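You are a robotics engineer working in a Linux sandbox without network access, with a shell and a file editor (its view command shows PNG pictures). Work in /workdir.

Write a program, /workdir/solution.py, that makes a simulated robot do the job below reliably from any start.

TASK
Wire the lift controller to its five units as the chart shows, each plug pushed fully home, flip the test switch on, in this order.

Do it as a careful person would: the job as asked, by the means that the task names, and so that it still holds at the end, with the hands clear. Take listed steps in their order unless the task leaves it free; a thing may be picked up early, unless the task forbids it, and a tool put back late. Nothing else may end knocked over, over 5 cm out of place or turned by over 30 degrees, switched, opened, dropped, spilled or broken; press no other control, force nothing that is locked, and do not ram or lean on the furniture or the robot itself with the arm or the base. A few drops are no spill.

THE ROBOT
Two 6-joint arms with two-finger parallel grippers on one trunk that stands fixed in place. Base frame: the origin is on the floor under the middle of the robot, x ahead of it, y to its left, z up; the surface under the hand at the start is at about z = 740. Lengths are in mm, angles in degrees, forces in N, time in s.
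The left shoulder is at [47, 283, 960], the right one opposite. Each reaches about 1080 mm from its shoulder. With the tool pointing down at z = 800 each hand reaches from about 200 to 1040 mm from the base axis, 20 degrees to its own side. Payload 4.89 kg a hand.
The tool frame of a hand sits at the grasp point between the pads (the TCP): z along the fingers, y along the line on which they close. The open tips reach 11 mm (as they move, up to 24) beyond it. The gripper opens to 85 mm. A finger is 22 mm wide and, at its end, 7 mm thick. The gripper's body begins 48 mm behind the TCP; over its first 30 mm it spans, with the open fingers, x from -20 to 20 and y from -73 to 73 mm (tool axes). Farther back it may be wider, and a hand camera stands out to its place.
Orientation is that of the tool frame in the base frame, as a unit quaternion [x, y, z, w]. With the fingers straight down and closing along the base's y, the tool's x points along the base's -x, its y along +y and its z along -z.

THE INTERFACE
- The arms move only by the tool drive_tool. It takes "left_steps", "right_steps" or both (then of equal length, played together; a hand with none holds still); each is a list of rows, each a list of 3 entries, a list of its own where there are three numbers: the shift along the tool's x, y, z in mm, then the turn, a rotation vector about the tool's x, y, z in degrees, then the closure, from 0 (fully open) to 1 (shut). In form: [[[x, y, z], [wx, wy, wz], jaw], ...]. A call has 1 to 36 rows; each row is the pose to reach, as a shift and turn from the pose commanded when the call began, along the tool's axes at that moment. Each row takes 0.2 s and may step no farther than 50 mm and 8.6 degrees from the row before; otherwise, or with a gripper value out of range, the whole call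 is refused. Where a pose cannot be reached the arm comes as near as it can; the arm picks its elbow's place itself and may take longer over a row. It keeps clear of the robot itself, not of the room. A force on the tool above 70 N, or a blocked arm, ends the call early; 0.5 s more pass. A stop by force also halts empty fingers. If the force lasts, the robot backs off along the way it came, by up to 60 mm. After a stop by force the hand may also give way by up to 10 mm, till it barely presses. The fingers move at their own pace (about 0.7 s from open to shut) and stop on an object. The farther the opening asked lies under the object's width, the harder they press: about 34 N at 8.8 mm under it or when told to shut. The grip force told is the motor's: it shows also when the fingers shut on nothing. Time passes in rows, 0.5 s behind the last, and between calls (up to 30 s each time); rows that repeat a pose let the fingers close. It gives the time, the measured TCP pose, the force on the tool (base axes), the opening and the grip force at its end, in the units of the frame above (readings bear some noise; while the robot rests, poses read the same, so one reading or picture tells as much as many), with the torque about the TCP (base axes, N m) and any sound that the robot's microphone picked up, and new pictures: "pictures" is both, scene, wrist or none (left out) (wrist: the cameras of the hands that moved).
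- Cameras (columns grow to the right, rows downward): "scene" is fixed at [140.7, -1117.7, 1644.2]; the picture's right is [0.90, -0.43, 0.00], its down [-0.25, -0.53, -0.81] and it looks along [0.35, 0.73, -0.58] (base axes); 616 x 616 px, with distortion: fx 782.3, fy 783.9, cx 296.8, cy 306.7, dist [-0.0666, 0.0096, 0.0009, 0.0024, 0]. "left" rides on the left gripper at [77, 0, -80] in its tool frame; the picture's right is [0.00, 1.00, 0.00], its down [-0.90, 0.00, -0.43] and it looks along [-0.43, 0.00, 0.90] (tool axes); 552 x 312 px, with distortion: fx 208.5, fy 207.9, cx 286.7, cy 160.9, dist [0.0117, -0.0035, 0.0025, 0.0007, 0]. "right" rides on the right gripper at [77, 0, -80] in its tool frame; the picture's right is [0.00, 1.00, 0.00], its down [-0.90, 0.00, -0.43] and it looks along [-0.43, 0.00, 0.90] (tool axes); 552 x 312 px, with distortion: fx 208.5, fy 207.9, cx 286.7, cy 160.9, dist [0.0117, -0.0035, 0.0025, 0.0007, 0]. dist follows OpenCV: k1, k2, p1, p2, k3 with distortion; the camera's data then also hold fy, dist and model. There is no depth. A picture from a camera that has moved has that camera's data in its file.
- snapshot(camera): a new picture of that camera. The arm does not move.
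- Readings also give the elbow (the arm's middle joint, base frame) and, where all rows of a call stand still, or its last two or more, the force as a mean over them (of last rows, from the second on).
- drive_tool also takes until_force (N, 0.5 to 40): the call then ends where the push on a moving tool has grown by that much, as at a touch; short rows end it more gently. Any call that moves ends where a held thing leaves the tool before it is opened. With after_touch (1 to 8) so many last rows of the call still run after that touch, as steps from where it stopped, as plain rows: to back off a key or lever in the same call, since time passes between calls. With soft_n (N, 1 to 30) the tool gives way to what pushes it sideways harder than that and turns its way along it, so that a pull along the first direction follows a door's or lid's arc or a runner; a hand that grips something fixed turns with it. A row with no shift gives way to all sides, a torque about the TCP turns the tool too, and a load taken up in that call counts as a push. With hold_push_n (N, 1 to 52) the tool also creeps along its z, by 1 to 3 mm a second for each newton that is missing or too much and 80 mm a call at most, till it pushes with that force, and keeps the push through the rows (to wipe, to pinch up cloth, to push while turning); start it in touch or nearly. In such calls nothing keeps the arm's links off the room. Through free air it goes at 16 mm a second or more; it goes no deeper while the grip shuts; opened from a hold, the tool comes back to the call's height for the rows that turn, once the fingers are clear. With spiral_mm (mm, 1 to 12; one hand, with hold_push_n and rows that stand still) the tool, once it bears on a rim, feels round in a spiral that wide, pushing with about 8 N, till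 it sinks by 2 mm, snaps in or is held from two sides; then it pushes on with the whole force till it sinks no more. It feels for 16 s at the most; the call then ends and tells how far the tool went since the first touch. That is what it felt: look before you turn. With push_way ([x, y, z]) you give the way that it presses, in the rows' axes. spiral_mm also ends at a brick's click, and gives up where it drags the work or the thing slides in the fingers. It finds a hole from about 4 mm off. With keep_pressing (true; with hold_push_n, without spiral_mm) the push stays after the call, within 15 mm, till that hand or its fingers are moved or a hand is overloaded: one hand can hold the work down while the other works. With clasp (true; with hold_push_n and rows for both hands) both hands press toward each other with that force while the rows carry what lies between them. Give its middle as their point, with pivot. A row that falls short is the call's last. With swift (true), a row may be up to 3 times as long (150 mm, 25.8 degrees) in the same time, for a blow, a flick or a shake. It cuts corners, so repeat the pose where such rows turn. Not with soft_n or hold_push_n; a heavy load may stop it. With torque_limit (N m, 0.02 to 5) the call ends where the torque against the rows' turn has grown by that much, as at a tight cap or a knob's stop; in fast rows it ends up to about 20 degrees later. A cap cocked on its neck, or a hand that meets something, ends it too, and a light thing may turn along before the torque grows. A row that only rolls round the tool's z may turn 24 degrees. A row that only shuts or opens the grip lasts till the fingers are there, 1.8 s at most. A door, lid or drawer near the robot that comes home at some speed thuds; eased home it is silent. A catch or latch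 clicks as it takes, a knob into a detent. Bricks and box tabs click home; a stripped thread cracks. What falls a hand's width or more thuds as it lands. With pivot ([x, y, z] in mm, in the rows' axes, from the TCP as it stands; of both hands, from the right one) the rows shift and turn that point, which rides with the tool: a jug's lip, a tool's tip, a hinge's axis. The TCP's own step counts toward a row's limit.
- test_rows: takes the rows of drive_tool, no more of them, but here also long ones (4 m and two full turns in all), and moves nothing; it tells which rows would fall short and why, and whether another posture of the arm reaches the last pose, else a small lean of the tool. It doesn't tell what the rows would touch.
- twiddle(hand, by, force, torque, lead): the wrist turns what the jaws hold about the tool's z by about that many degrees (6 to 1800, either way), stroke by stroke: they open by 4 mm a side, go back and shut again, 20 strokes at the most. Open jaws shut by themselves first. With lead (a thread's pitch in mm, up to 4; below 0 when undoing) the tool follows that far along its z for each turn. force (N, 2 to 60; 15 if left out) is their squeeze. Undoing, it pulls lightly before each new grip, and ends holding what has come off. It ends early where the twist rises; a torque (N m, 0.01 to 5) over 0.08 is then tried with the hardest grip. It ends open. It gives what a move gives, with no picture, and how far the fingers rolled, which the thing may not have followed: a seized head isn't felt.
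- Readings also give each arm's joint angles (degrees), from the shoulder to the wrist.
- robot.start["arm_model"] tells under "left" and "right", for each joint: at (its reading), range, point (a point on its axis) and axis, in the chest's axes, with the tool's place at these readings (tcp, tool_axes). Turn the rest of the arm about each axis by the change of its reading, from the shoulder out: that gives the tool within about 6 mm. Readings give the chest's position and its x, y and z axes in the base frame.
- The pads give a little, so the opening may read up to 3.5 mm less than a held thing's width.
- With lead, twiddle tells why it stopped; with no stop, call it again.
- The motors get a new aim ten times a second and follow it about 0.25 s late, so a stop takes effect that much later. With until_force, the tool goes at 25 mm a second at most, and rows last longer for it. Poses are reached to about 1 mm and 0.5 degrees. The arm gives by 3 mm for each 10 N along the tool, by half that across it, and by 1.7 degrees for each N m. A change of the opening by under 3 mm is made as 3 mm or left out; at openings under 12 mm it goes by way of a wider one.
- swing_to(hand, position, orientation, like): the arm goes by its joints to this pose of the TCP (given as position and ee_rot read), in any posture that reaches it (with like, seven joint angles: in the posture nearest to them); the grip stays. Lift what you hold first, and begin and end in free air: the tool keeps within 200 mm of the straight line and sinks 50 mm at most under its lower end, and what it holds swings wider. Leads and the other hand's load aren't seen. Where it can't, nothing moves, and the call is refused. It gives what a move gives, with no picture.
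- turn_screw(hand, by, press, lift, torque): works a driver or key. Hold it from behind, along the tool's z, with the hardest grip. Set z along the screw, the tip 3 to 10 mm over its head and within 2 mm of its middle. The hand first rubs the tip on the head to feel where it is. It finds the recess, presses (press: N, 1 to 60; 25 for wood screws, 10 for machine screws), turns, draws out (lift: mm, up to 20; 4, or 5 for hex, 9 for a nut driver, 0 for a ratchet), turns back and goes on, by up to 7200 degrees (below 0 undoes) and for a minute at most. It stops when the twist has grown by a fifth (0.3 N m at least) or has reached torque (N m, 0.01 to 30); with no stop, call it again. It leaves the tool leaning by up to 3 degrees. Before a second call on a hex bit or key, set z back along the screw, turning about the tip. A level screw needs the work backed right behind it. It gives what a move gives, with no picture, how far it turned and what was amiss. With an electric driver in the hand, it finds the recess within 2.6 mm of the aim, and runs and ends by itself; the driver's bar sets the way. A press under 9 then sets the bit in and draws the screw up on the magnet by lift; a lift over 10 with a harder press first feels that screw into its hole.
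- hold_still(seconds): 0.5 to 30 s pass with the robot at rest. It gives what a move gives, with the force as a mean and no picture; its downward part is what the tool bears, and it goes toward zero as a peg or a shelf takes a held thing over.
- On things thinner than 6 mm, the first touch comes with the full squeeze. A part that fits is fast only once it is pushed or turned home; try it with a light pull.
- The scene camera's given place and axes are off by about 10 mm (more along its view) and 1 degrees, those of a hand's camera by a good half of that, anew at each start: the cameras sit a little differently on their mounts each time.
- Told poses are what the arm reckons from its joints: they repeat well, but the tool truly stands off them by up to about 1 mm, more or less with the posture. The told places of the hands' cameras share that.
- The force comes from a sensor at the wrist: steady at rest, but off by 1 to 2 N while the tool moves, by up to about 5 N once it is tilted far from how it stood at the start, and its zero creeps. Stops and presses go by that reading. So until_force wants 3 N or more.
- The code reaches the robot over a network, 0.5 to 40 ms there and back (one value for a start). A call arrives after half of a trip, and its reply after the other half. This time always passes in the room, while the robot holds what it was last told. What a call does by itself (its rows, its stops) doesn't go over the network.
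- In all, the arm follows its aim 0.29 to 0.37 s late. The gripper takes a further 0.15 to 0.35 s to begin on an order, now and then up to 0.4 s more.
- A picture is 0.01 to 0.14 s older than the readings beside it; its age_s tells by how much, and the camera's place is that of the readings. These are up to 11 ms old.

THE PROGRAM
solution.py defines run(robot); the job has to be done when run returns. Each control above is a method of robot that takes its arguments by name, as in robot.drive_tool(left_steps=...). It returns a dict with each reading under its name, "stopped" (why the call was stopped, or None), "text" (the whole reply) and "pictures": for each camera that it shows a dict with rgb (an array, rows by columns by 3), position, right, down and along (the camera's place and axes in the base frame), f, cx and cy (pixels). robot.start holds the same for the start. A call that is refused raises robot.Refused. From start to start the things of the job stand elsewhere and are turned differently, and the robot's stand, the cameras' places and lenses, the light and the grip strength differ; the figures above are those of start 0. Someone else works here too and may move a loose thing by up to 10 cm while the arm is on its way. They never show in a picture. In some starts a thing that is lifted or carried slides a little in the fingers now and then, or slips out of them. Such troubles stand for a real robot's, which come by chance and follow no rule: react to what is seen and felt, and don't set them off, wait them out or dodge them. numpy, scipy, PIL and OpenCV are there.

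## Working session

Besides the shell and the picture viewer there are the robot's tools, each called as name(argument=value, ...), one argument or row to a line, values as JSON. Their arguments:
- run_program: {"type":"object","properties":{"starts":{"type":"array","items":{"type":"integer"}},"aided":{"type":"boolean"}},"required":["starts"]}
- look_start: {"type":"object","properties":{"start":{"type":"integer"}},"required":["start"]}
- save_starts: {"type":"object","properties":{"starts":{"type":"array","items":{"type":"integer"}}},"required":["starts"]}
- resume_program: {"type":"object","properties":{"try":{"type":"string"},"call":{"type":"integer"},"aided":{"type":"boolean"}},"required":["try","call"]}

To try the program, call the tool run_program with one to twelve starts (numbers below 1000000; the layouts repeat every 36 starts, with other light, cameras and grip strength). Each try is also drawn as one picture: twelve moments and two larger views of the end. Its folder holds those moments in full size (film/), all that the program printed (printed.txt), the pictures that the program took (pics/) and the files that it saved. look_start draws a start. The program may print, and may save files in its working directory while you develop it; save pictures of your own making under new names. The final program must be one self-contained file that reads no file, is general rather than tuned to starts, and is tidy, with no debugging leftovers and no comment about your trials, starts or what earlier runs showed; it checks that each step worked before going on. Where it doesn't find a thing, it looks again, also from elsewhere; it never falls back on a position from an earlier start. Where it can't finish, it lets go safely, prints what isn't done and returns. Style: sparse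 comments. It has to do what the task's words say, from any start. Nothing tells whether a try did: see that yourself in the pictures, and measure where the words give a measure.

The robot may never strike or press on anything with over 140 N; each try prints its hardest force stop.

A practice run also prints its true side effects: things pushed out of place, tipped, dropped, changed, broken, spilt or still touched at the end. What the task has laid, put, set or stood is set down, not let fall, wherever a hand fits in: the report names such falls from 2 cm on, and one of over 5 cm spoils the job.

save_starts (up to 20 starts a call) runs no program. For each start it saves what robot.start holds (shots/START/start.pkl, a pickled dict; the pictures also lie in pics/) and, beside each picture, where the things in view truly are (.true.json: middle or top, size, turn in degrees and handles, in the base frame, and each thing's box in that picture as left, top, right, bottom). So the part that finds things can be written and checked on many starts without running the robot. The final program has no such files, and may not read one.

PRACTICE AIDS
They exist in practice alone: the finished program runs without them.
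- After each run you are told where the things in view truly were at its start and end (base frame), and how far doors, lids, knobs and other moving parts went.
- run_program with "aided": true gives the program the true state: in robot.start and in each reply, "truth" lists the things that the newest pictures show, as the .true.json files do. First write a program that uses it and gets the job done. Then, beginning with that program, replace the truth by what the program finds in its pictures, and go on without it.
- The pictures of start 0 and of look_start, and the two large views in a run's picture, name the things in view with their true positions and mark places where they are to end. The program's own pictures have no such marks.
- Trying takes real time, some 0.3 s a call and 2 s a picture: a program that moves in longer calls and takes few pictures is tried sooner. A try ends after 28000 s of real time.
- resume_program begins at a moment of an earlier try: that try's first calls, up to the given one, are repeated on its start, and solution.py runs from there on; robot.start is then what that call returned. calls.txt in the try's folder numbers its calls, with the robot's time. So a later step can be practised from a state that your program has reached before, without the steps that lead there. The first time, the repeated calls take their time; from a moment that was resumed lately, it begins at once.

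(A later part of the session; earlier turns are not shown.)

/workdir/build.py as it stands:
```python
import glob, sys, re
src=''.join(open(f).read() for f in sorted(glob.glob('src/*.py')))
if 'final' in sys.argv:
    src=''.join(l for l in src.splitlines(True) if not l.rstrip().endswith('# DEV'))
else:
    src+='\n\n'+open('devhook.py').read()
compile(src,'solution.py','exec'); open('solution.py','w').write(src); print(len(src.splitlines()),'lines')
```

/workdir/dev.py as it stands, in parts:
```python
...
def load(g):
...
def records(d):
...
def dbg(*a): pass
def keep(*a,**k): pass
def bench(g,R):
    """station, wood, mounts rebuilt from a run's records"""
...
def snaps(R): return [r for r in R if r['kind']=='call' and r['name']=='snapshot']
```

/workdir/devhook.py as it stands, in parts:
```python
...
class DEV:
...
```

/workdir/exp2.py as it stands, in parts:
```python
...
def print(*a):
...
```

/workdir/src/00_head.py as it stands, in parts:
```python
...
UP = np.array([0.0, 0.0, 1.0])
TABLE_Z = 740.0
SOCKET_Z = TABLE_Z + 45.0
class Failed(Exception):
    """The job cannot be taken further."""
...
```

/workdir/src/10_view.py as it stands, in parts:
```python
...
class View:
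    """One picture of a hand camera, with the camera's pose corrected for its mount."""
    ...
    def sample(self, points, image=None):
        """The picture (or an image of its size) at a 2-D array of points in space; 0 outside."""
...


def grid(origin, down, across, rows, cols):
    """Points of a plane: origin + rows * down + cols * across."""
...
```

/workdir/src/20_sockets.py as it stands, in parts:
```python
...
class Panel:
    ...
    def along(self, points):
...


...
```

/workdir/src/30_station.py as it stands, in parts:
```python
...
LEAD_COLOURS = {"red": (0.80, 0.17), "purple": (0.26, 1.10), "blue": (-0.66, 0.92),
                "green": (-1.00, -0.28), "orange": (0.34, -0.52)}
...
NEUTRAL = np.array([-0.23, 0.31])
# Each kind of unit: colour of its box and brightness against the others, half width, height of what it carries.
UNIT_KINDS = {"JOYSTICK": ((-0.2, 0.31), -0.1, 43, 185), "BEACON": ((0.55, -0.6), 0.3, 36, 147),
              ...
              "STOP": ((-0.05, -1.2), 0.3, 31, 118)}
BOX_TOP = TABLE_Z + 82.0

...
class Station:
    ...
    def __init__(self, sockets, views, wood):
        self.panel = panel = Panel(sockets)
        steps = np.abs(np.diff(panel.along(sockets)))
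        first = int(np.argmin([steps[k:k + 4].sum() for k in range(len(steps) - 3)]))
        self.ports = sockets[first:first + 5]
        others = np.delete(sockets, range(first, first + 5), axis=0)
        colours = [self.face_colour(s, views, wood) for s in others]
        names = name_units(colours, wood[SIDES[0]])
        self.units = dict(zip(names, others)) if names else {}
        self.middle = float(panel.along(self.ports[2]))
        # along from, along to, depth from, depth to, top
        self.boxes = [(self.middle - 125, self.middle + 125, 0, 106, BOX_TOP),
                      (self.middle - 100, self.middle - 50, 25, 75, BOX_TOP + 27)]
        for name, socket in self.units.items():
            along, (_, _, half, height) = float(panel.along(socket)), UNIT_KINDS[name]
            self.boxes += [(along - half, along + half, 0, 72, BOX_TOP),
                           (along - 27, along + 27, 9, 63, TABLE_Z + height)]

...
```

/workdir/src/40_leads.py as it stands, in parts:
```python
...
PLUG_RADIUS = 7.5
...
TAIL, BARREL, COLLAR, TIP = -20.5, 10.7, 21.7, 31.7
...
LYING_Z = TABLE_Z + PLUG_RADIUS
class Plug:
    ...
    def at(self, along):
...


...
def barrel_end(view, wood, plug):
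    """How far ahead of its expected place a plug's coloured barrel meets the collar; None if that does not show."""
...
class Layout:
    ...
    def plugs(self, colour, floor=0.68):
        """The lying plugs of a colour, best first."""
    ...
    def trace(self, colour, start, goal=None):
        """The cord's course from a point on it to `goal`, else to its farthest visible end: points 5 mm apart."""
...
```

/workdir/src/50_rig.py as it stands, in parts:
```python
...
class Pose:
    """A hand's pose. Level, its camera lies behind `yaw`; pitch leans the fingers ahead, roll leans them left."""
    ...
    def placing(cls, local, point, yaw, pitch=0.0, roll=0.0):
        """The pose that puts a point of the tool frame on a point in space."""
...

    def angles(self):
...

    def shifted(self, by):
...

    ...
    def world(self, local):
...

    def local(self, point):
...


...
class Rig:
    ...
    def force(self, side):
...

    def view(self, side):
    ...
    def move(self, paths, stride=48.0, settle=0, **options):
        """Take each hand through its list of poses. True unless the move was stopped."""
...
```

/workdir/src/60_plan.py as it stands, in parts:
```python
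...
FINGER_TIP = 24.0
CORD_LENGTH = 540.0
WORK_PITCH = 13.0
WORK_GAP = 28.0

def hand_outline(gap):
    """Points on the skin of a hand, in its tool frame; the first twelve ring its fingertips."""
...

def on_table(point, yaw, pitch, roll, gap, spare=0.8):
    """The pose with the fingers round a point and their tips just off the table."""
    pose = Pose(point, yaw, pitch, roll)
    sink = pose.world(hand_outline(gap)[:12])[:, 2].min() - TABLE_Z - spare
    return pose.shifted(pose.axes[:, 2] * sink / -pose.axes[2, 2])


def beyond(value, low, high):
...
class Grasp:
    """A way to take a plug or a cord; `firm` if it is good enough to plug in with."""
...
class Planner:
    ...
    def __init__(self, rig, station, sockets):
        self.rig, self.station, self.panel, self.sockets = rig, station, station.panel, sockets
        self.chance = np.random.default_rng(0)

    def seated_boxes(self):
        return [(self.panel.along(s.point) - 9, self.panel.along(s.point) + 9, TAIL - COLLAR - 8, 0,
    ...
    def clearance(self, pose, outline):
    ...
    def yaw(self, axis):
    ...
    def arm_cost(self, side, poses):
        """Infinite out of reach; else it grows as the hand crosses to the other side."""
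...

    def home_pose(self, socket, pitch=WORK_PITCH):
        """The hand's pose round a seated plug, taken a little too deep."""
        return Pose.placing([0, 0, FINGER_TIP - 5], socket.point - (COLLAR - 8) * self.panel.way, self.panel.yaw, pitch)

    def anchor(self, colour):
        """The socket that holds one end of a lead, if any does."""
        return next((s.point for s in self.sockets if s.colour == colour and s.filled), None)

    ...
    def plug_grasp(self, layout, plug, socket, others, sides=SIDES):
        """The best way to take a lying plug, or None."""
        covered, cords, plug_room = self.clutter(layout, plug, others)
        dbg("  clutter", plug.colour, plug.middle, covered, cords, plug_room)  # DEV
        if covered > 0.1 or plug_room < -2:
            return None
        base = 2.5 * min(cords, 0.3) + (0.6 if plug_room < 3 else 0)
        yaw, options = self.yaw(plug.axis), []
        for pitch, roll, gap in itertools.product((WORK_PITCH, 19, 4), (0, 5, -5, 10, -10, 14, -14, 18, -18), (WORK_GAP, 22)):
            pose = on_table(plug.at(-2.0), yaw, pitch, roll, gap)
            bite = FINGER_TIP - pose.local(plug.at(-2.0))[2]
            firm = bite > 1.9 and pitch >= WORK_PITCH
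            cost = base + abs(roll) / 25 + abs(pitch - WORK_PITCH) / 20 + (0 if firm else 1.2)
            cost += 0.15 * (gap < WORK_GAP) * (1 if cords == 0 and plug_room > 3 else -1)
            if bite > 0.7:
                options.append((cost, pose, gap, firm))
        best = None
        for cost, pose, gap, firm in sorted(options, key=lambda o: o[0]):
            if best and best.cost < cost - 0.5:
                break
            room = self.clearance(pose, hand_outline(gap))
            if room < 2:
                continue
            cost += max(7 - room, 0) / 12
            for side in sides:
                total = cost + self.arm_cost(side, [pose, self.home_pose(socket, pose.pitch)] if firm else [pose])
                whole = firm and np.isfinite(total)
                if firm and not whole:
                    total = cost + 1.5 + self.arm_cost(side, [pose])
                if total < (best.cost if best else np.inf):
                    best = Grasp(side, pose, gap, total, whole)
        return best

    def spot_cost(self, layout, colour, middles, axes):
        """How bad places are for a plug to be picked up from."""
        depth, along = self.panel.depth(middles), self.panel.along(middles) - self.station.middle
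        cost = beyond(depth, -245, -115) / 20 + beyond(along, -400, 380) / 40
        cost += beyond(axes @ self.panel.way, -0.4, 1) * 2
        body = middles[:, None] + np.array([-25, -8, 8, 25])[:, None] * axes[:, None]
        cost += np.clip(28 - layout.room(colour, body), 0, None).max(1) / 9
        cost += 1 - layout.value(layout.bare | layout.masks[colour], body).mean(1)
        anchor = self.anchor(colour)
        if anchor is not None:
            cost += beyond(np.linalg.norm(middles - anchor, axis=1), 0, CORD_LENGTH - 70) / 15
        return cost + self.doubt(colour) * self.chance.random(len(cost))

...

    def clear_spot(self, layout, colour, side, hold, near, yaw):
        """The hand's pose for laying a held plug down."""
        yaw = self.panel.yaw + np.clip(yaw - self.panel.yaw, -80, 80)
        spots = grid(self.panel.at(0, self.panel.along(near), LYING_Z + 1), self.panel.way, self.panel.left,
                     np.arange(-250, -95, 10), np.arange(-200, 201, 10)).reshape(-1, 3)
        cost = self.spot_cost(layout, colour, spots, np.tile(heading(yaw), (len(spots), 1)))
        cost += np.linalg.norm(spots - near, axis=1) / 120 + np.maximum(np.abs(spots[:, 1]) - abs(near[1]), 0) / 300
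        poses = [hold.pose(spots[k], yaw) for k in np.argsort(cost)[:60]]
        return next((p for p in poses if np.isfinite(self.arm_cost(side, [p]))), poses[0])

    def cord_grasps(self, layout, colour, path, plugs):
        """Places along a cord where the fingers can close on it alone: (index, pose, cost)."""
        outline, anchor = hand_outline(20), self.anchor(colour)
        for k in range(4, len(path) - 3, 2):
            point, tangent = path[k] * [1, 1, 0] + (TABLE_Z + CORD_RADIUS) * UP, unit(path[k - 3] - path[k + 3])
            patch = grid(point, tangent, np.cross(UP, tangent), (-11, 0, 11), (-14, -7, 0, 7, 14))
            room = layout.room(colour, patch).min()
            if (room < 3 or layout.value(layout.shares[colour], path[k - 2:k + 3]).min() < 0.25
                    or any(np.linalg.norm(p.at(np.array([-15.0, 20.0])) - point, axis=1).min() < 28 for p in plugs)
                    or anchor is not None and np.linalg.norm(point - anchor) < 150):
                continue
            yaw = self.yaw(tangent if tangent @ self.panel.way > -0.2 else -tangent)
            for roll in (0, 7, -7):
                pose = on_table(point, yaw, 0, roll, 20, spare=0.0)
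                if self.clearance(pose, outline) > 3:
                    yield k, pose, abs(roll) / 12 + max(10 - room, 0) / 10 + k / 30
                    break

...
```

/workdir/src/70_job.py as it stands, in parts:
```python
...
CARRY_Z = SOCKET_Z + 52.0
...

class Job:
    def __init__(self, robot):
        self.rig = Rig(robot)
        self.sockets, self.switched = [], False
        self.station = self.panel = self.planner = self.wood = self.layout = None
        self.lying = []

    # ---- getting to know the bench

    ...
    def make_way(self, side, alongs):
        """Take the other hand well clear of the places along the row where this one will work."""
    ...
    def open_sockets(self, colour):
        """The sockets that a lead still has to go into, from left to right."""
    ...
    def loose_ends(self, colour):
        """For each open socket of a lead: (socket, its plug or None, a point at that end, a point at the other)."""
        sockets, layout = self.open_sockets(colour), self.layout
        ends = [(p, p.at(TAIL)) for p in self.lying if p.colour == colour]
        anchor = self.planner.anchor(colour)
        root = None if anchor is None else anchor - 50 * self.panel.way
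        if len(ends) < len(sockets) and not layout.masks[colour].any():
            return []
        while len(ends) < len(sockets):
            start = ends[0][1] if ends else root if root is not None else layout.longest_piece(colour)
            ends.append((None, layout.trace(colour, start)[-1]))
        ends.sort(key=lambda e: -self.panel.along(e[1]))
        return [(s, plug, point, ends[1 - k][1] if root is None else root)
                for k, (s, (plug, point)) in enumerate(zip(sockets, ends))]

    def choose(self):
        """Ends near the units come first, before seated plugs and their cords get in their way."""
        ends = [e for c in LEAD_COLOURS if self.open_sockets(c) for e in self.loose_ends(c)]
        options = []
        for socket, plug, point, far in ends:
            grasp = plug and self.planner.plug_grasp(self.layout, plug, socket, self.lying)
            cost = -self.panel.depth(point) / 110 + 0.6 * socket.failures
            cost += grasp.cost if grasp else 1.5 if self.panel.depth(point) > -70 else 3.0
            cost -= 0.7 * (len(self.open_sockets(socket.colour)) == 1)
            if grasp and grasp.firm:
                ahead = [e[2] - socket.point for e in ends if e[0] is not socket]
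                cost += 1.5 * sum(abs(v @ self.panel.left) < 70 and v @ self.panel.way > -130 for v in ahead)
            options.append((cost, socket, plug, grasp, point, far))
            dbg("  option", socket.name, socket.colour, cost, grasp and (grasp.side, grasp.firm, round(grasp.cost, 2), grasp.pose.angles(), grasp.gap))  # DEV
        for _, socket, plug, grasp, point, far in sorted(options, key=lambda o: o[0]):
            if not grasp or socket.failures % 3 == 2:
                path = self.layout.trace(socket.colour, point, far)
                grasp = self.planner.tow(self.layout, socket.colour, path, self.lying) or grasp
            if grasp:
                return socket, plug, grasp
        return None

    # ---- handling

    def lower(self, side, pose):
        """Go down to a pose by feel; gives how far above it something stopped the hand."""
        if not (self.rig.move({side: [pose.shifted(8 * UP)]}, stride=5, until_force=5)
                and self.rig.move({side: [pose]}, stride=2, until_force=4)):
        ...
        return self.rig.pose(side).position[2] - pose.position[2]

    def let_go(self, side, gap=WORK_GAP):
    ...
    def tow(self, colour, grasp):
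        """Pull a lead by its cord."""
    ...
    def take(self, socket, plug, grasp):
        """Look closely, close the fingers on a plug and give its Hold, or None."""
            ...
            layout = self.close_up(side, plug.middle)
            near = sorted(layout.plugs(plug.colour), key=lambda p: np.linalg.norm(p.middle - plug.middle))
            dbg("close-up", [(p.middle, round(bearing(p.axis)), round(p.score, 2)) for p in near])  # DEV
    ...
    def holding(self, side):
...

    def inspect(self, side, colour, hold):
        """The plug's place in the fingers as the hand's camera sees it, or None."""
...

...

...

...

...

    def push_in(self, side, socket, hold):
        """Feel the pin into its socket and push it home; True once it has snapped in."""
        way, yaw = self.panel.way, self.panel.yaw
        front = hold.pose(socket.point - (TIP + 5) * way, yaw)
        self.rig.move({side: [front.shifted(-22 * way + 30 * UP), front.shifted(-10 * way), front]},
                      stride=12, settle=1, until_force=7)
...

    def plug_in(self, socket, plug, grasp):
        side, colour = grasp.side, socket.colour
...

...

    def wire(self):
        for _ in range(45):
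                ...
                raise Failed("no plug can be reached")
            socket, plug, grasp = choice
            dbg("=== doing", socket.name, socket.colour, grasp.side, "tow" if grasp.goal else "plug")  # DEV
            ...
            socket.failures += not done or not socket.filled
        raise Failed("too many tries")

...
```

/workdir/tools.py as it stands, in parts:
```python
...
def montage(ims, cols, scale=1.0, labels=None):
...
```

```bash
cd /workdir && python3 - <<'EOF'
p='src/60_plan.py'; s=open(p).read()
s=s.replace("WORK_PITCH = 13.0\n","FIRM_BITE = 2.6\n").replace("spare=0.8","spare=0.3")
a=s.index('    def home_pose'); b=s.index('    def anchor')
s=s[:a]+'''    def home_cost(self, side, socket, pitch):
        """Infinite if an arm cannot push a plug home at that pitch, with room for the plug to slide in the fingers."""
        key = (side, socket.name, pitch)
        if key not in self.home_costs:
            pose = Pose.placing([0, 0, FINGER_TIP - 6], socket.point - (COLLAR - 3) * self.panel.way, self.panel.yaw, pitch)
            room = self.station.clearance(pose.world(hand_outline(WORK_GAP))).min()
            self.home_costs[key] = self.arm_cost(side, [pose]) if room > 2.5 else np.inf
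        return self.home_costs[key]

'''+s[b:]
s=s.replace("        self.chance = np.random.default_rng(0)\n","        self.chance = np.random.default_rng(0)\n        self.home_costs = {}\n")
a=s.index('        yaw, options = self.yaw(plug.axis), []'); b=s.index('    def spot_cost')
s=s[:a]+'''        yaw, options = self.yaw(plug.axis), []
        for pitch, roll, gap in itertools.product((3, 8, 13, 18), (0, 5, -5, 9, -9, 13, -13, 18, -18), (WORK_GAP, 22)):
            pose = on_table(plug.at(-1.0), yaw, pitch, roll, gap)
            bite = FINGER_TIP - pose.local(plug.at(-1.0))[2]
            cost = base + (7 - bite) / 7 + 0.15 * (gap < WORK_GAP) * (1 if cords == 0 and plug_room > 3 else -1)
            if bite > 0.7:
                options.append((cost, pose, gap, bite))
        best = None
        for cost, pose, gap, bite in sorted(options, key=lambda o: o[0]):
            if best and best.cost < cost - 0.5:
                break
            room = self.clearance(pose, hand_outline(gap))
            for side in sides if room > 2 else ():
                home = self.home_cost(side, socket, pose.pitch) if bite > FIRM_BITE else np.inf
                total = cost + max(7 - room, 0) / 12 + min(home / 2, 1.5)
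                if best is None or total - 0.5 < best.cost:
                    total += self.arm_cost(side, [pose]) / 2
                    if total < (best.cost if best else np.inf):
                        best = Grasp(side, pose, gap, total, np.isfinite(home))
        return best

'''+s[b:]
a=s.index('    def clear_spot'); b=s.index('    def cord_grasps')
s=s[:a]+'''    def clear_spot(self, layout, colour, side, hold, near, far):
        """The hand's pose for laying a held plug down, with its lead stretched out from `far`."""
        spots = grid(self.panel.at(0, self.panel.along(near), LYING_Z + 0.5), self.panel.way, self.panel.left,
                     np.arange(-230, -95, 10), np.arange(-300, 301, 10)).reshape(-1, 3)
        axes = np.sign((spots - far) @ self.panel.left)[:, None] * self.panel.left * 0.966 + 0.259 * self.panel.way
        cost = self.spot_cost(layout, colour, spots, axes) + np.linalg.norm(spots - near, axis=1) / 200
        cost += beyond(np.linalg.norm(spots - far, axis=1), 380, 600) / 100 + np.abs(spots[:, 1]) / 1000
        poses = [hold.pose(spots[k], self.yaw(axes[k])) for k in np.argsort(cost)[:80]]
        return next((p for p in poses if np.isfinite(self.arm_cost(side, [p]))), poses[0])

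'''+s[b:]
open(p,'w').write(s)

p='src/70_job.py'; s=open(p).read()
a=s.index('    def choose'); b=s.index('    # ---- handling')
s=s[:a]+'''    def choose(self):
        """Ends that lie near the units come first, then those that draw their leads away from the table's edge."""
        ends = [e for c in LEAD_COLOURS if self.open_sockets(c) for e in self.loose_ends(c)]
        options = []
        for end in ends:
            socket = end.socket
            grasp = end.plug and self.planner.plug_grasp(self.layout, end.plug, socket, self.lying)
            depth = self.panel.depth(end.point)
            slack = np.linalg.norm(end.point - end.far) - np.linalg.norm(socket.point - end.far)
            cost = -depth / 150 + 0.6 * socket.failures + np.clip(slack - 40, 0, 150) / 70
            cost += grasp.cost if grasp else 1.0 if depth > -70 else 3.0
            if grasp and grasp.firm:
                ahead = [e.point - socket.point for e in ends if e is not end]
                cost += 3 * any(abs(v @ self.panel.left) < 85 and v @ self.panel.way > -115 for v in ahead)
            options.append((cost, end, grasp))
            dbg("  option", socket.name, socket.colour, cost, grasp and f"{grasp.side} firm={grasp.firm} {grasp.cost:.2f} {grasp.pose.angles()} {grasp.gap}")  # DEV
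        for _, end, grasp in sorted(options, key=lambda o: o[0]):
            if not grasp or end.socket.failures % 3 == 2:
                path = self.layout.trace(end.socket.colour, end.point, end.far)
                grasp = self.planner.tow(self.layout, end.socket.colour, path, self.lying) or grasp
            if grasp:
                return end, grasp
        return None

'''+s[b:]
s=s.replace('''        """For each open socket of a lead: (socket, its plug or None, a point at that end, a point at the other)."""
''','')
s=s.replace("return [(s, plug, point, ends[1 - k][1] if root is None else root)","return [End(s, plug, point, ends[1 - k][1] if root is None else root)")
s=s.replace('''class Job:''','''class End:
    """A lead's end that has still to go into a socket: its plug if that shows, its place, and the other end's."""

    def __init__(self, socket, plug, point, far):
        self.socket, self.plug, self.point, self.far = socket, plug, point, far


class Job:''')
s=s.replace("near = sorted(layout.plugs(plug.colour), key","near = sorted(layout.plugs(plug.colour, 0.55), key")
a=s.index('    def inspect'); b=s.index('    def push_in')
s=s[:a]+'''    def seat_in_hand(self, side, colour, hold):
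        """How far ahead of its Hold a plug shows in the fingers, or None."""
        pose = self.rig.pose(side)
        ahead = barrel_end(self.rig.view(side), self.wood[side], Plug(colour, pose.world(hold.middle), pose.axes @ hold.axis))
        dbg("in hand", ahead)  # DEV
        keep("inspect", side=side, colour=colour, prior=dict(vars(hold)), ahead=ahead, pose=vars(pose))  # DEV
        return ahead

    def carry(self, side, goal):
        """Bring a held plug to a pose, out of the units' way; stops if its cord pulls."""
        here = self.rig.pose(side)
        out = here.shifted(max(CARRY_Z - here.position[2], 0) * UP
                           - beyond(self.panel.depth(here.position), -999, -70) * self.panel.way)
        first = [here.shifted(15 * UP)] if here.position[2] < SOCKET_Z else []
        route = first + [out] + self.planner.route(out, goal, 2 * PLUG_RADIUS, CARRY_Z)
        arrived = self.rig.move({side: route}, stride=20, settle=1, until_force=7)
        dbg("carried", arrived, self.rig.gap(side), self.rig.force(side))  # DEV
        return arrived and self.holding(side)

    def lay_down(self, side, end, hold):
        if self.holding(side):
            near = self.rig.pose(side).world(hold.middle)
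            pose = self.planner.clear_spot(self.layout, end.socket.colour, side, hold, near, end.far)
            dbg("lay down", pose.position, pose.angles())  # DEV
            self.make_way(side, [self.panel.along(pose.position)])
            self.carry(side, pose.shifted(25 * UP))
            here = self.rig.pose(side)
            self.lower(side, here.shifted((pose.position[2] - here.position[2]) * UP))
        self.let_go(side)

'''+s[b:]
s=s.replace("[front.shifted(-22 * way + 30 * UP), front.shifted(-10 * way), front]","[front.shifted(-8 * way + 6 * UP), front]")
s=s.replace("front = hold.pose(socket.point - (TIP + 5) * way, yaw)","front = hold.pose(socket.point - (TIP + 4) * way, yaw)")
a=s.index('    def plug_in'); b=s.index('    def wire')
s=s[:a]+'''    def plug_in(self, end, grasp):
        side, socket, colour = grasp.side, end.socket, end.socket.colour
        self.make_way(side, self.panel.along([end.plug.middle, socket.point]))
        hold, grasp = self.take(socket, end.plug, grasp)
        if hold is None:
            return
        taken = self.seat_in_hand(side, colour, hold)
        stand = socket.point - (TIP + 25) * self.panel.way + 36 * UP
        if grasp.firm and hold.bite() > 1.5 and self.carry(side, hold.pose(stand, self.panel.yaw)):
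            now = self.seat_in_hand(side, colour, hold)
            if now is not None and abs(now - (taken or 0)) < 5:
                if self.push_in(side, socket, hold):
                    self.let_go(side)
                    socket.filled = self.looks_seated(self.rig.view(side), socket)
                    return
                self.rig.move({side: [self.rig.pose(side).shifted(-25 * self.panel.way)]}, stride=8)
                self.seat_in_hand(side, colour, hold)  # DEV
        self.lay_down(side, end, hold)

    def looks_seated(self, view, socket):
        plug = Plug(socket.colour, socket.point - COLLAR * self.panel.way, self.panel.way)
        ahead = barrel_end(view, self.wood[view.side], plug)
        dbg("seated?", socket.name, ahead)  # DEV
        return ahead is not None and abs(ahead) < 4

'''+s[b:]
a=s.index('            socket, plug, grasp = choice'); b=s.index('        raise Failed("too many tries")')
s=s[:a]+'''            end, grasp = choice
            dbg("=== doing", end.socket.name, end.socket.colour, grasp.side, "tow" if grasp.goal else "plug")  # DEV
            if grasp.goal:
                self.tow(end.socket.colour, grasp)
            else:
                self.plug_in(end, grasp)
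            end.socket.failures += not end.socket.filled
            if DEV.clock > 750: break  # DEV
'''+s[b:]
open(p,'w').write(s)
EOF
cat > t16.py <<'EOF'
from dev import *
load(globals())
R=records('runs/010_start2'); st,wood,M=bench(globals(),R); P=[r for r in R if r.get('tag')=='setup'][0]['points']
for k,p in enumerate(P):
    print(k,[round(st.clearance(Pose.placing([0,0,18],p-(COLLAR-3)*st.panel.way,0,pitch).world(hand_outline(28))).min(),1) for pitch in (0,3,8,13,18)])
EOF
python3 t16.py | sed 's/np.float64//g'; python3 build.py
```

```text
0 [(1.9), (3.0), (6.2), (6.7), (6.4)]
1 [(-10.3), (-6.0), (-6.0), (-3.9), (5.6)]
2 [(2.0), (3.1), (6.2), (6.7), (6.4)]
3 [(1.9), (3.0), (6.2), (6.6), (6.4)]
4 [(2.0), (3.1), (6.2), (6.6), (6.3)]
5 [(-5.0), (-2.3), (1.7), (4.8), (6.4)]
6 [(1.9), (3.0), (6.1), (6.5), (6.3)]
7 [(1.9), (3.0), (6.2), (6.7), (6.4)]
8 [(1.9), (3.0), (6.1), (6.5), (6.3)]
9 [(1.9), (3.0), (6.1), (6.6), (6.3)]
1467 lines
```

```bash
cd /workdir && python3 - <<'EOF'
from dev import *
load(globals())
R=records('runs/010_start2'); st,wood,M=bench(globals(),R)
ims=[]
for r in snaps(R)[:8]:
    (s,p),=r['reply']['pictures'].items()
    if s!='left': continue
    v=View(s,p,M[s]); a=v.sample(grid([851,395,0],UP,[0,1,0],np.arange(950,790,-.4),np.arange(-170,60,.4)))
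    a=np.ascontiguousarray(a[:,:,::-1].astype(np.uint8))
    for z in range(800,950,20):
        for y in (-130-25,-130+25,-14,14): cv2.circle(a,(int((y+170)/.4),int((950-z)/.4)),2,(0,255,0),-1)
    ims.append(a)
L=pickle.load(open('runs/007_start24/log.pkl','rb')); S,M=pickle.load(open('runs/007_start24/cal.pkl','rb'))
v=View('left',L[9]['pictures']['left'],M['left']); a=v.sample(grid([801,345,0],UP,[1,0,0],np.arange(950,790,-.4),np.arange(-100,100,.4))); a=np.ascontiguousarray(a[:,:,::-1].astype(np.uint8))
for z in range(800,950,20):
    for y in (-14,14): cv2.circle(a,(int((y+100)/.4),int((950-z)/.4)),2,(0,255,0),-1)
cv2.imwrite('tmp/a.png',montage([ims[0],ims[1],a],3))
EOF
```

```text
(no output)
```

View /workdir/tmp/a.png

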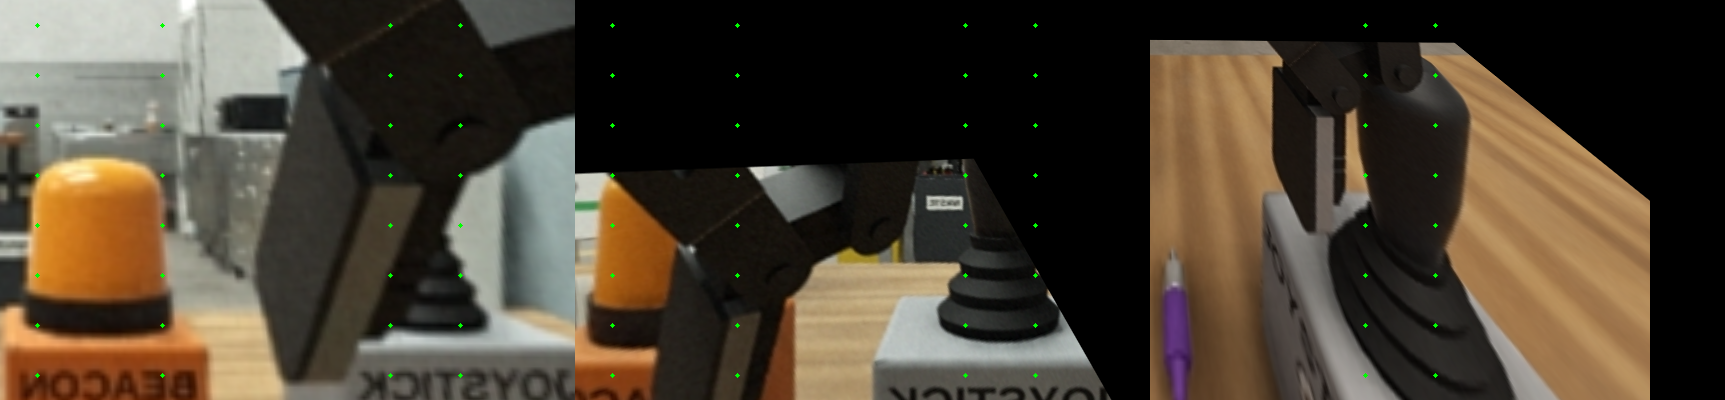

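```bash
cd /workdir && python3 - <<'EOF'
p='src/30_station.py'; s=open(p).read()
a=s.index('# Each kind of unit'); b=s.index('BOX_TOP =')
s=s[:a]+'''# Each kind of unit: its box's colour, brightness and half width; the height and set-back of what it carries.
UNIT_KINDS = {"JOYSTICK": ((-0.2, 0.31), -0.1, 43, 185, 18), "BEACON": ((0.55, -0.6), 0.3, 36, 147, 9),
              "HORN": ((-0.18, 0.25), 0.4, 30, 105, 9), "TILT": ((-0.9, 0.65), -0.4, 29, 92, 9),
              "STOP": ((-0.05, -1.2), 0.3, 31, 118, 9)}
'''+s[b:]
s=s.replace('''            along, (_, _, half, height) = float(panel.along(socket)), UNIT_KINDS[name]
            self.boxes += [(along - half, along + half, 0, 72, BOX_TOP),
                           (along - 27, along + 27, 9, 63, TABLE_Z + height)]''','''            along, (_, _, half, height, back) = float(panel.along(socket)), UNIT_KINDS[name]
            self.boxes += [(along - half, along + half, 0, 63 + back, BOX_TOP),
                           (along - 27, along + 27, back, 54 + back, TABLE_Z + height)]''')
open(p,'w').write(s)
EOF
python3 build.py
```

```text
1467 lines
```

run_program(
  starts=[2,0,7,24,11,31],
  aided=true,
)

```text
start 2: the program ran to its end; ended at 774 s after 333 calls; force stops 1, the hardest at 84 N; side effects: none; picture: runs/011_start2/film.png
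truly, at the start (base frame, mm): red lead middle [531.0, 118.0, 743.0]; red plug middle [530.0, 412.0, 747.0], turned 6.0 degrees; red plug middle [531.0, -176.0, 747.0], turned 3.0 degrees; blue lead middle [572.0, -46.0, 743.0]; blue plug middle [577.0, 248.0, 747.0], turned 8.0 degrees; blue plug middle [566.0, -340.0, 747.0], turned 1.0 degrees; green lead middle [622.0, 71.0, 743.0]; green plug middle [589.0, 363.0, 747.0], turned 58.0 degrees; green plug middle [653.0, -221.0, 747.0], turned 81.0 degrees; orange lead middle [687.0, 78.0, 743.0]; orange plug middle [687.0, -215.0, 747.0], turned 82.0 degrees; orange plug middle [685.0, 372.0, 747.0], turned 2.0 degrees; purple lead middle [760.0, -4.0, 743.0]; purple plug middle [746.0, -297.0, 747.0], turned 79.0 degrees; purple plug middle [773.0, 290.0, 747.0], turned 0.0 degrees; test switch middle [865.0, -25.0, 833.0], turned to 0.0 degrees (shut 0.0, open 90.0)
truly, at the end (base frame, mm): red lead middle [699.0, -106.0, 761.0]; red plug middle [798.0, 5.0, 784.0], turned -82.0 degrees; red plug middle [798.0, -324.0, 784.0], turned 127.0 degrees; blue lead middle [670.0, -67.0, 759.0]; blue plug middle [798.0, 94.0, 784.0], turned 86.0 degrees; blue plug middle [798.0, -235.0, 784.0], turned 106.0 degrees; green lead middle [666.0, 30.0, 754.0]; green plug middle [691.0, 232.0, 755.0], turned -1.0 degrees; green plug middle [798.0, -145.0, 784.0], turned 105.0 degrees; orange lead middle [661.0, 152.0, 756.0]; orange plug middle [798.0, 50.0, 785.0], turned -91.0 degrees; orange plug middle [799.0, 265.0, 785.0], turned -82.0 degrees; purple lead middle [668.0, 222.0, 758.0]; purple plug middle [661.0, 19.0, 752.0], turned -58.0 degrees; purple plug middle [798.0, 395.0, 785.0], turned -89.0 degrees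; test switch middle [865.0, -25.0, 833.0], turned to 0.0 degrees (shut 0.0, open 90.0)
truly, parts that move: test switch turns from 0 (shut) to 90 (open) degrees: 0 at the start, 0 to 0 on the way, 0 at the end
Not finished: too many tries

start 0: the program ran to its end; ended at 796 s after 380 calls; force stops 0; side effects: none; picture: runs/011_start0/film.png
truly, at the start (base frame, mm): red lead middle [490.0, -179.0, 743.0]; red plug middle [479.0, 114.0, 747.0], turned 9.0 degrees; red plug middle [500.0, -473.0, 747.0], turned 5.0 degrees; blue lead middle [514.0, -6.0, 743.0]; blue plug middle [501.0, 287.0, 747.0], turned 11.0 degrees; blue plug middle [525.0, -300.0, 747.0], turned 4.0 degrees; green lead middle [674.0, -237.0, 744.0]; green plug middle [624.0, 50.0, 747.0], turned -1.0 degrees; green plug middle [730.0, -525.0, 747.0], turned -171.0 degrees; orange lead middle [672.0, -84.0, 743.0]; orange plug middle [617.0, -372.0, 747.0], turned -4.0 degrees; orange plug middle [726.0, 203.0, 747.0], turned -9.0 degrees; purple lead middle [661.0, 75.0, 744.0]; purple plug middle [664.0, -211.0, 748.0], turned -162.0 degrees; purple plug middle [688.0, 364.0, 747.0], turned 0.0 degrees; test switch middle [815.0, -125.0, 833.0], turned to 0.0 degrees (shut 0.0, open 90.0)
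truly, at the end (base frame, mm): red lead middle [561.0, -275.0, 752.0]; red plug middle [546.0, -8.0, 747.0], turned -16.0 degrees; red plug middle [748.0, -425.0, 785.0], turned -91.0 degrees; blue lead middle [632.0, -170.0, 760.0]; blue plug middle [749.0, -5.0, 785.0], turned -96.0 degrees; blue plug middle [748.0, -335.0, 784.0], turned 111.0 degrees; green lead middle [601.0, -83.0, 752.0]; green plug middle [557.0, 179.0, 748.0], turned -2.0 degrees; green plug middle [748.0, -245.0, 784.0], turned -114.0 degrees; orange lead middle [661.0, 35.0, 788.0]; orange plug middle [749.0, -50.0, 784.0], turned -92.0 degrees; orange plug middle [748.0, 164.0, 784.0], turned -85.0 degrees; purple lead middle [602.0, 130.0, 755.0]; purple plug middle [610.0, -78.0, 753.0], turned 163.0 degrees; purple plug middle [744.0, 294.0, 784.0], turned -72.0 degrees; test switch middle [815.0, -125.0, 833.0], turned to 0.0 degrees (shut 0.0, open 90.0)
truly, parts that move: test switch turns from 0 (shut) to 90 (open) degrees: 0 at the start, 0 to 0 on the way, 0 at the end
Not finished: too many tries

start 7: the program ran to its end; ended at 768 s after 344 calls; force stops 0; side effects: none; picture: runs/011_start7/film.png
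truly, at the start (base frame, mm): red lead middle [551.0, -95.0, 744.0]; red plug middle [553.0, 176.0, 747.0], turned -156.0 degrees; red plug middle [524.0, -369.0, 747.0], turned 16.0 degrees; blue lead middle [541.0, 8.0, 746.0]; blue plug middle [514.0, 301.0, 747.0], turned 3.0 degrees; blue plug middle [565.0, -284.0, 747.0], turned -179.0 degrees; green lead middle [601.0, -14.0, 743.0]; green plug middle [605.0, 280.0, 747.0], turned 19.0 degrees; green plug middle [594.0, -308.0, 747.0], turned 147.0 degrees; orange lead middle [639.0, -39.0, 743.0]; orange plug middle [626.0, -333.0, 747.0], turned 79.0 degrees; orange plug middle [651.0, 254.0, 747.0], turned 0.0 degrees; purple lead middle [691.0, 11.0, 743.0]; purple plug middle [668.0, -282.0, 747.0], turned 77.0 degrees; purple plug middle [712.0, 304.0, 747.0], turned -2.0 degrees; test switch middle [815.0, -75.0, 833.0], turned to 0.0 degrees (shut 0.0, open 90.0)
truly, at the end (base frame, mm): red lead middle [619.0, -219.0, 756.0]; red plug middle [749.0, -45.0, 785.0], turned -82.0 degrees; red plug middle [748.0, -375.0, 784.0], turned 102.0 degrees; blue lead middle [616.0, -121.0, 760.0]; blue plug middle [749.0, 45.0, 784.0], turned -88.0 degrees; blue plug middle [749.0, -285.0, 785.0], turned -91.0 degrees; green lead middle [635.0, -66.0, 765.0]; green plug middle [748.0, -89.0, 786.0], turned -110.0 degrees; green plug middle [749.0, -195.0, 785.0], turned 91.0 degrees; orange lead middle [634.0, 106.0, 764.0]; orange plug middle [749.0, -1.0, 785.0], turned -90.0 degrees; orange plug middle [645.0, 362.0, 747.0], turned -27.0 degrees; purple lead middle [641.0, 158.0, 760.0]; purple plug middle [748.0, 89.0, 785.0], turned -91.0 degrees; purple plug middle [748.0, 344.0, 784.0], turned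 -61.0 degrees; test switch middle [815.0, -75.0, 833.0], turned to 0.0 degrees (shut 0.0, open 90.0)
truly, parts that move: test switch turns from 0 (shut) to 90 (open) degrees: 0 at the start, 0 to 0 on the way, 0 at the end
Not finished: too many tries

start 24: the program ran to its end; ended at 765 s after 371 calls; force stops 0; side effects: none; picture: runs/011_start24/film.png
truly, at the start (base frame, mm): red lead middle [554.0, 26.0, 743.0]; red plug middle [589.0, 304.0, 747.0], turned -175.0 degrees; red plug middle [508.0, -254.0, 747.0], turned 9.0 degrees; blue lead middle [551.0, -50.0, 744.0]; blue plug middle [550.0, 244.0, 747.0], turned 2.0 degrees; blue plug middle [540.0, -344.0, 747.0], turned 179.0 degrees; green lead middle [693.0, -49.0, 744.0]; green plug middle [744.0, 239.0, 747.0], turned -3.0 degrees; green plug middle [645.0, -337.0, 747.0], turned 172.0 degrees; orange lead middle [723.0, 31.0, 745.0]; orange plug middle [721.0, -246.0, 747.0], turned 23.0 degrees; orange plug middle [748.0, 316.0, 747.0], turned -174.0 degrees; purple lead middle [729.0, 97.0, 743.0]; purple plug middle [745.0, -194.0, 747.0], turned -11.0 degrees; purple plug middle [715.0, 390.0, 747.0], turned 178.0 degrees; test switch middle [815.0, -75.0, 833.0], turned to 0.0 degrees (shut 0.0, open 90.0)
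truly, at the end (base frame, mm): red lead middle [646.0, -143.0, 752.0]; red plug middle [749.0, -45.0, 785.0], turned 90.0 degrees; red plug middle [654.0, -398.0, 748.0], turned 19.0 degrees; blue lead middle [618.0, -113.0, 756.0]; blue plug middle [749.0, 45.0, 784.0], turned -87.0 degrees; blue plug middle [748.0, -285.0, 784.0], turned -103.0 degrees; green lead middle [562.0, -132.0, 751.0]; green plug middle [648.0, 31.0, 752.0], turned -171.0 degrees; green plug middle [748.0, -195.0, 784.0], turned 96.0 degrees; orange lead middle [612.0, -115.0, 764.0]; orange plug middle [748.0, 0.0, 784.0], turned 99.0 degrees; orange plug middle [540.0, -262.0, 748.0], turned 174.0 degrees; purple lead middle [646.0, 152.0, 758.0]; purple plug middle [749.0, 90.0, 785.0], turned -91.0 degrees; purple plug middle [748.0, 344.0, 785.0], turned 78.0 degrees; test switch middle [815.0, -75.0, 833.0], turned to 0.0 degrees (shut 0.0, open 90.0)
truly, parts that move: test switch turns from 0 (shut) to 90 (open) degrees: 0 at the start, 0 to 0 on the way, 0 at the end
Not finished: too many tries

start 11: the program ran to its end; ended at 767 s after 370 calls; force stops 0; side effects: none; picture: runs/011_start11/film.png
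truly, at the start (base frame, mm): red lead middle [657.0, 139.0, 743.0]; red plug middle [693.0, 428.0, 747.0], turned -7.0 degrees; red plug middle [620.0, -150.0, 747.0], turned 132.0 degrees; blue lead middle [608.0, 165.0, 744.0]; blue plug middle [655.0, 444.0, 747.0], turned 151.0 degrees; blue plug middle [660.0, -115.0, 747.0], turned 9.0 degrees; green lead middle [808.0, 10.0, 743.0]; green plug middle [813.0, 303.0, 747.0], turned 5.0 degrees; green plug middle [806.0, -282.0, 747.0], turned 177.0 degrees; orange lead middle [756.0, 223.0, 746.0]; orange plug middle [831.0, -54.0, 747.0], turned -180.0 degrees; orange plug middle [761.0, 498.0, 747.0], turned -30.0 degrees; purple lead middle [778.0, 128.0, 745.0]; purple plug middle [975.0, -42.0, 747.0], turned -91.0 degrees; purple plug middle [588.0, 330.0, 748.0], turned 58.0 degrees; test switch middle [915.0, 25.0, 833.0], turned to 0.0 degrees (shut 0.0, open 90.0)
truly, at the end (base frame, mm): red lead middle [737.0, -66.0, 763.0]; red plug middle [848.0, 56.0, 785.0], turned -89.0 degrees; red plug middle [848.0, -274.0, 785.0], turned 123.0 degrees; blue lead middle [720.0, -15.0, 756.0]; blue plug middle [848.0, 145.0, 784.0], turned -72.0 degrees; blue plug middle [848.0, -185.0, 784.0], turned 122.0 degrees; green lead middle [719.0, 60.0, 751.0]; green plug middle [743.0, 308.0, 748.0], turned -160.0 degrees; green plug middle [848.0, -96.0, 784.0], turned -91.0 degrees; orange lead middle [706.0, 205.0, 754.0]; orange plug middle [848.0, 99.0, 784.0], turned 106.0 degrees; orange plug middle [848.0, 315.0, 784.0], turned -44.0 degrees; purple lead middle [705.0, 244.0, 753.0]; purple plug middle [654.0, 38.0, 749.0], turned -147.0 degrees; purple plug middle [849.0, 444.0, 784.0], turned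 -77.0 degrees; test switch middle [915.0, 25.0, 833.0], turned to 0.0 degrees (shut 0.0, open 90.0)
truly, parts that move: test switch turns from 0 (shut) to 90 (open) degrees: 0 at the start, 0 to 0 on the way, 0 at the end
Not finished: too many tries

start 31: the program ran to its end; ended at 759 s after 376 calls; force stops 0; side effects: none; picture: runs/011_start31/film.png
truly, at the start (base frame, mm): red lead middle [648.0, -165.0, 745.0]; red plug middle [555.0, 100.0, 748.0], turned 28.0 degrees; red plug middle [694.0, -450.0, 747.0], turned -168.0 degrees; blue lead middle [592.0, -70.0, 743.0]; blue plug middle [573.0, 222.0, 747.0], turned 175.0 degrees; blue plug middle [608.0, -363.0, 747.0], turned 5.0 degrees; green lead middle [745.0, -199.0, 743.0]; green plug middle [722.0, 94.0, 748.0], turned -167.0 degrees; green plug middle [763.0, -493.0, 747.0], turned 4.0 degrees; orange lead middle [661.0, 12.0, 743.0]; orange plug middle [684.0, -281.0, 747.0], turned 57.0 degrees; orange plug middle [637.0, 305.0, 747.0], turned 7.0 degrees; purple lead middle [738.0, 87.0, 743.0]; purple plug middle [714.0, -207.0, 747.0], turned 170.0 degrees; purple plug middle [759.0, 380.0, 747.0], turned 0.0 degrees; test switch middle [865.0, -125.0, 833.0], turned to 0.0 degrees (shut 0.0, open 90.0)
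truly, at the end (base frame, mm): red lead middle [677.0, -373.0, 751.0]; red plug middle [657.0, -123.0, 748.0], turned 10.0 degrees; red plug middle [798.0, -426.0, 784.0], turned 115.0 degrees; blue lead middle [677.0, -188.0, 764.0]; blue plug middle [799.0, -5.0, 785.0], turned -86.0 degrees; blue plug middle [798.0, -336.0, 784.0], turned 117.0 degrees; green lead middle [687.0, -234.0, 756.0]; green plug middle [623.0, -43.0, 750.0], turned -4.0 degrees; green plug middle [798.0, -246.0, 785.0], turned 94.0 degrees; orange lead middle [677.0, 19.0, 759.0]; orange plug middle [798.0, -51.0, 784.0], turned -89.0 degrees; orange plug middle [799.0, 165.0, 785.0], turned -85.0 degrees; purple lead middle [683.0, 66.0, 754.0]; purple plug middle [649.0, -195.0, 748.0], turned -16.0 degrees; purple plug middle [798.0, 294.0, 784.0], turned 33.0 degrees; test switch middle [865.0, -125.0, 833.0], turned to 0.0 degrees (shut 0.0, open 90.0)
truly, parts that move: test switch turns from 0 (shut) to 90 (open) degrees: 0 at the start, 0 to 0 on the way, 0 at the end
Not finished: too many tries
```

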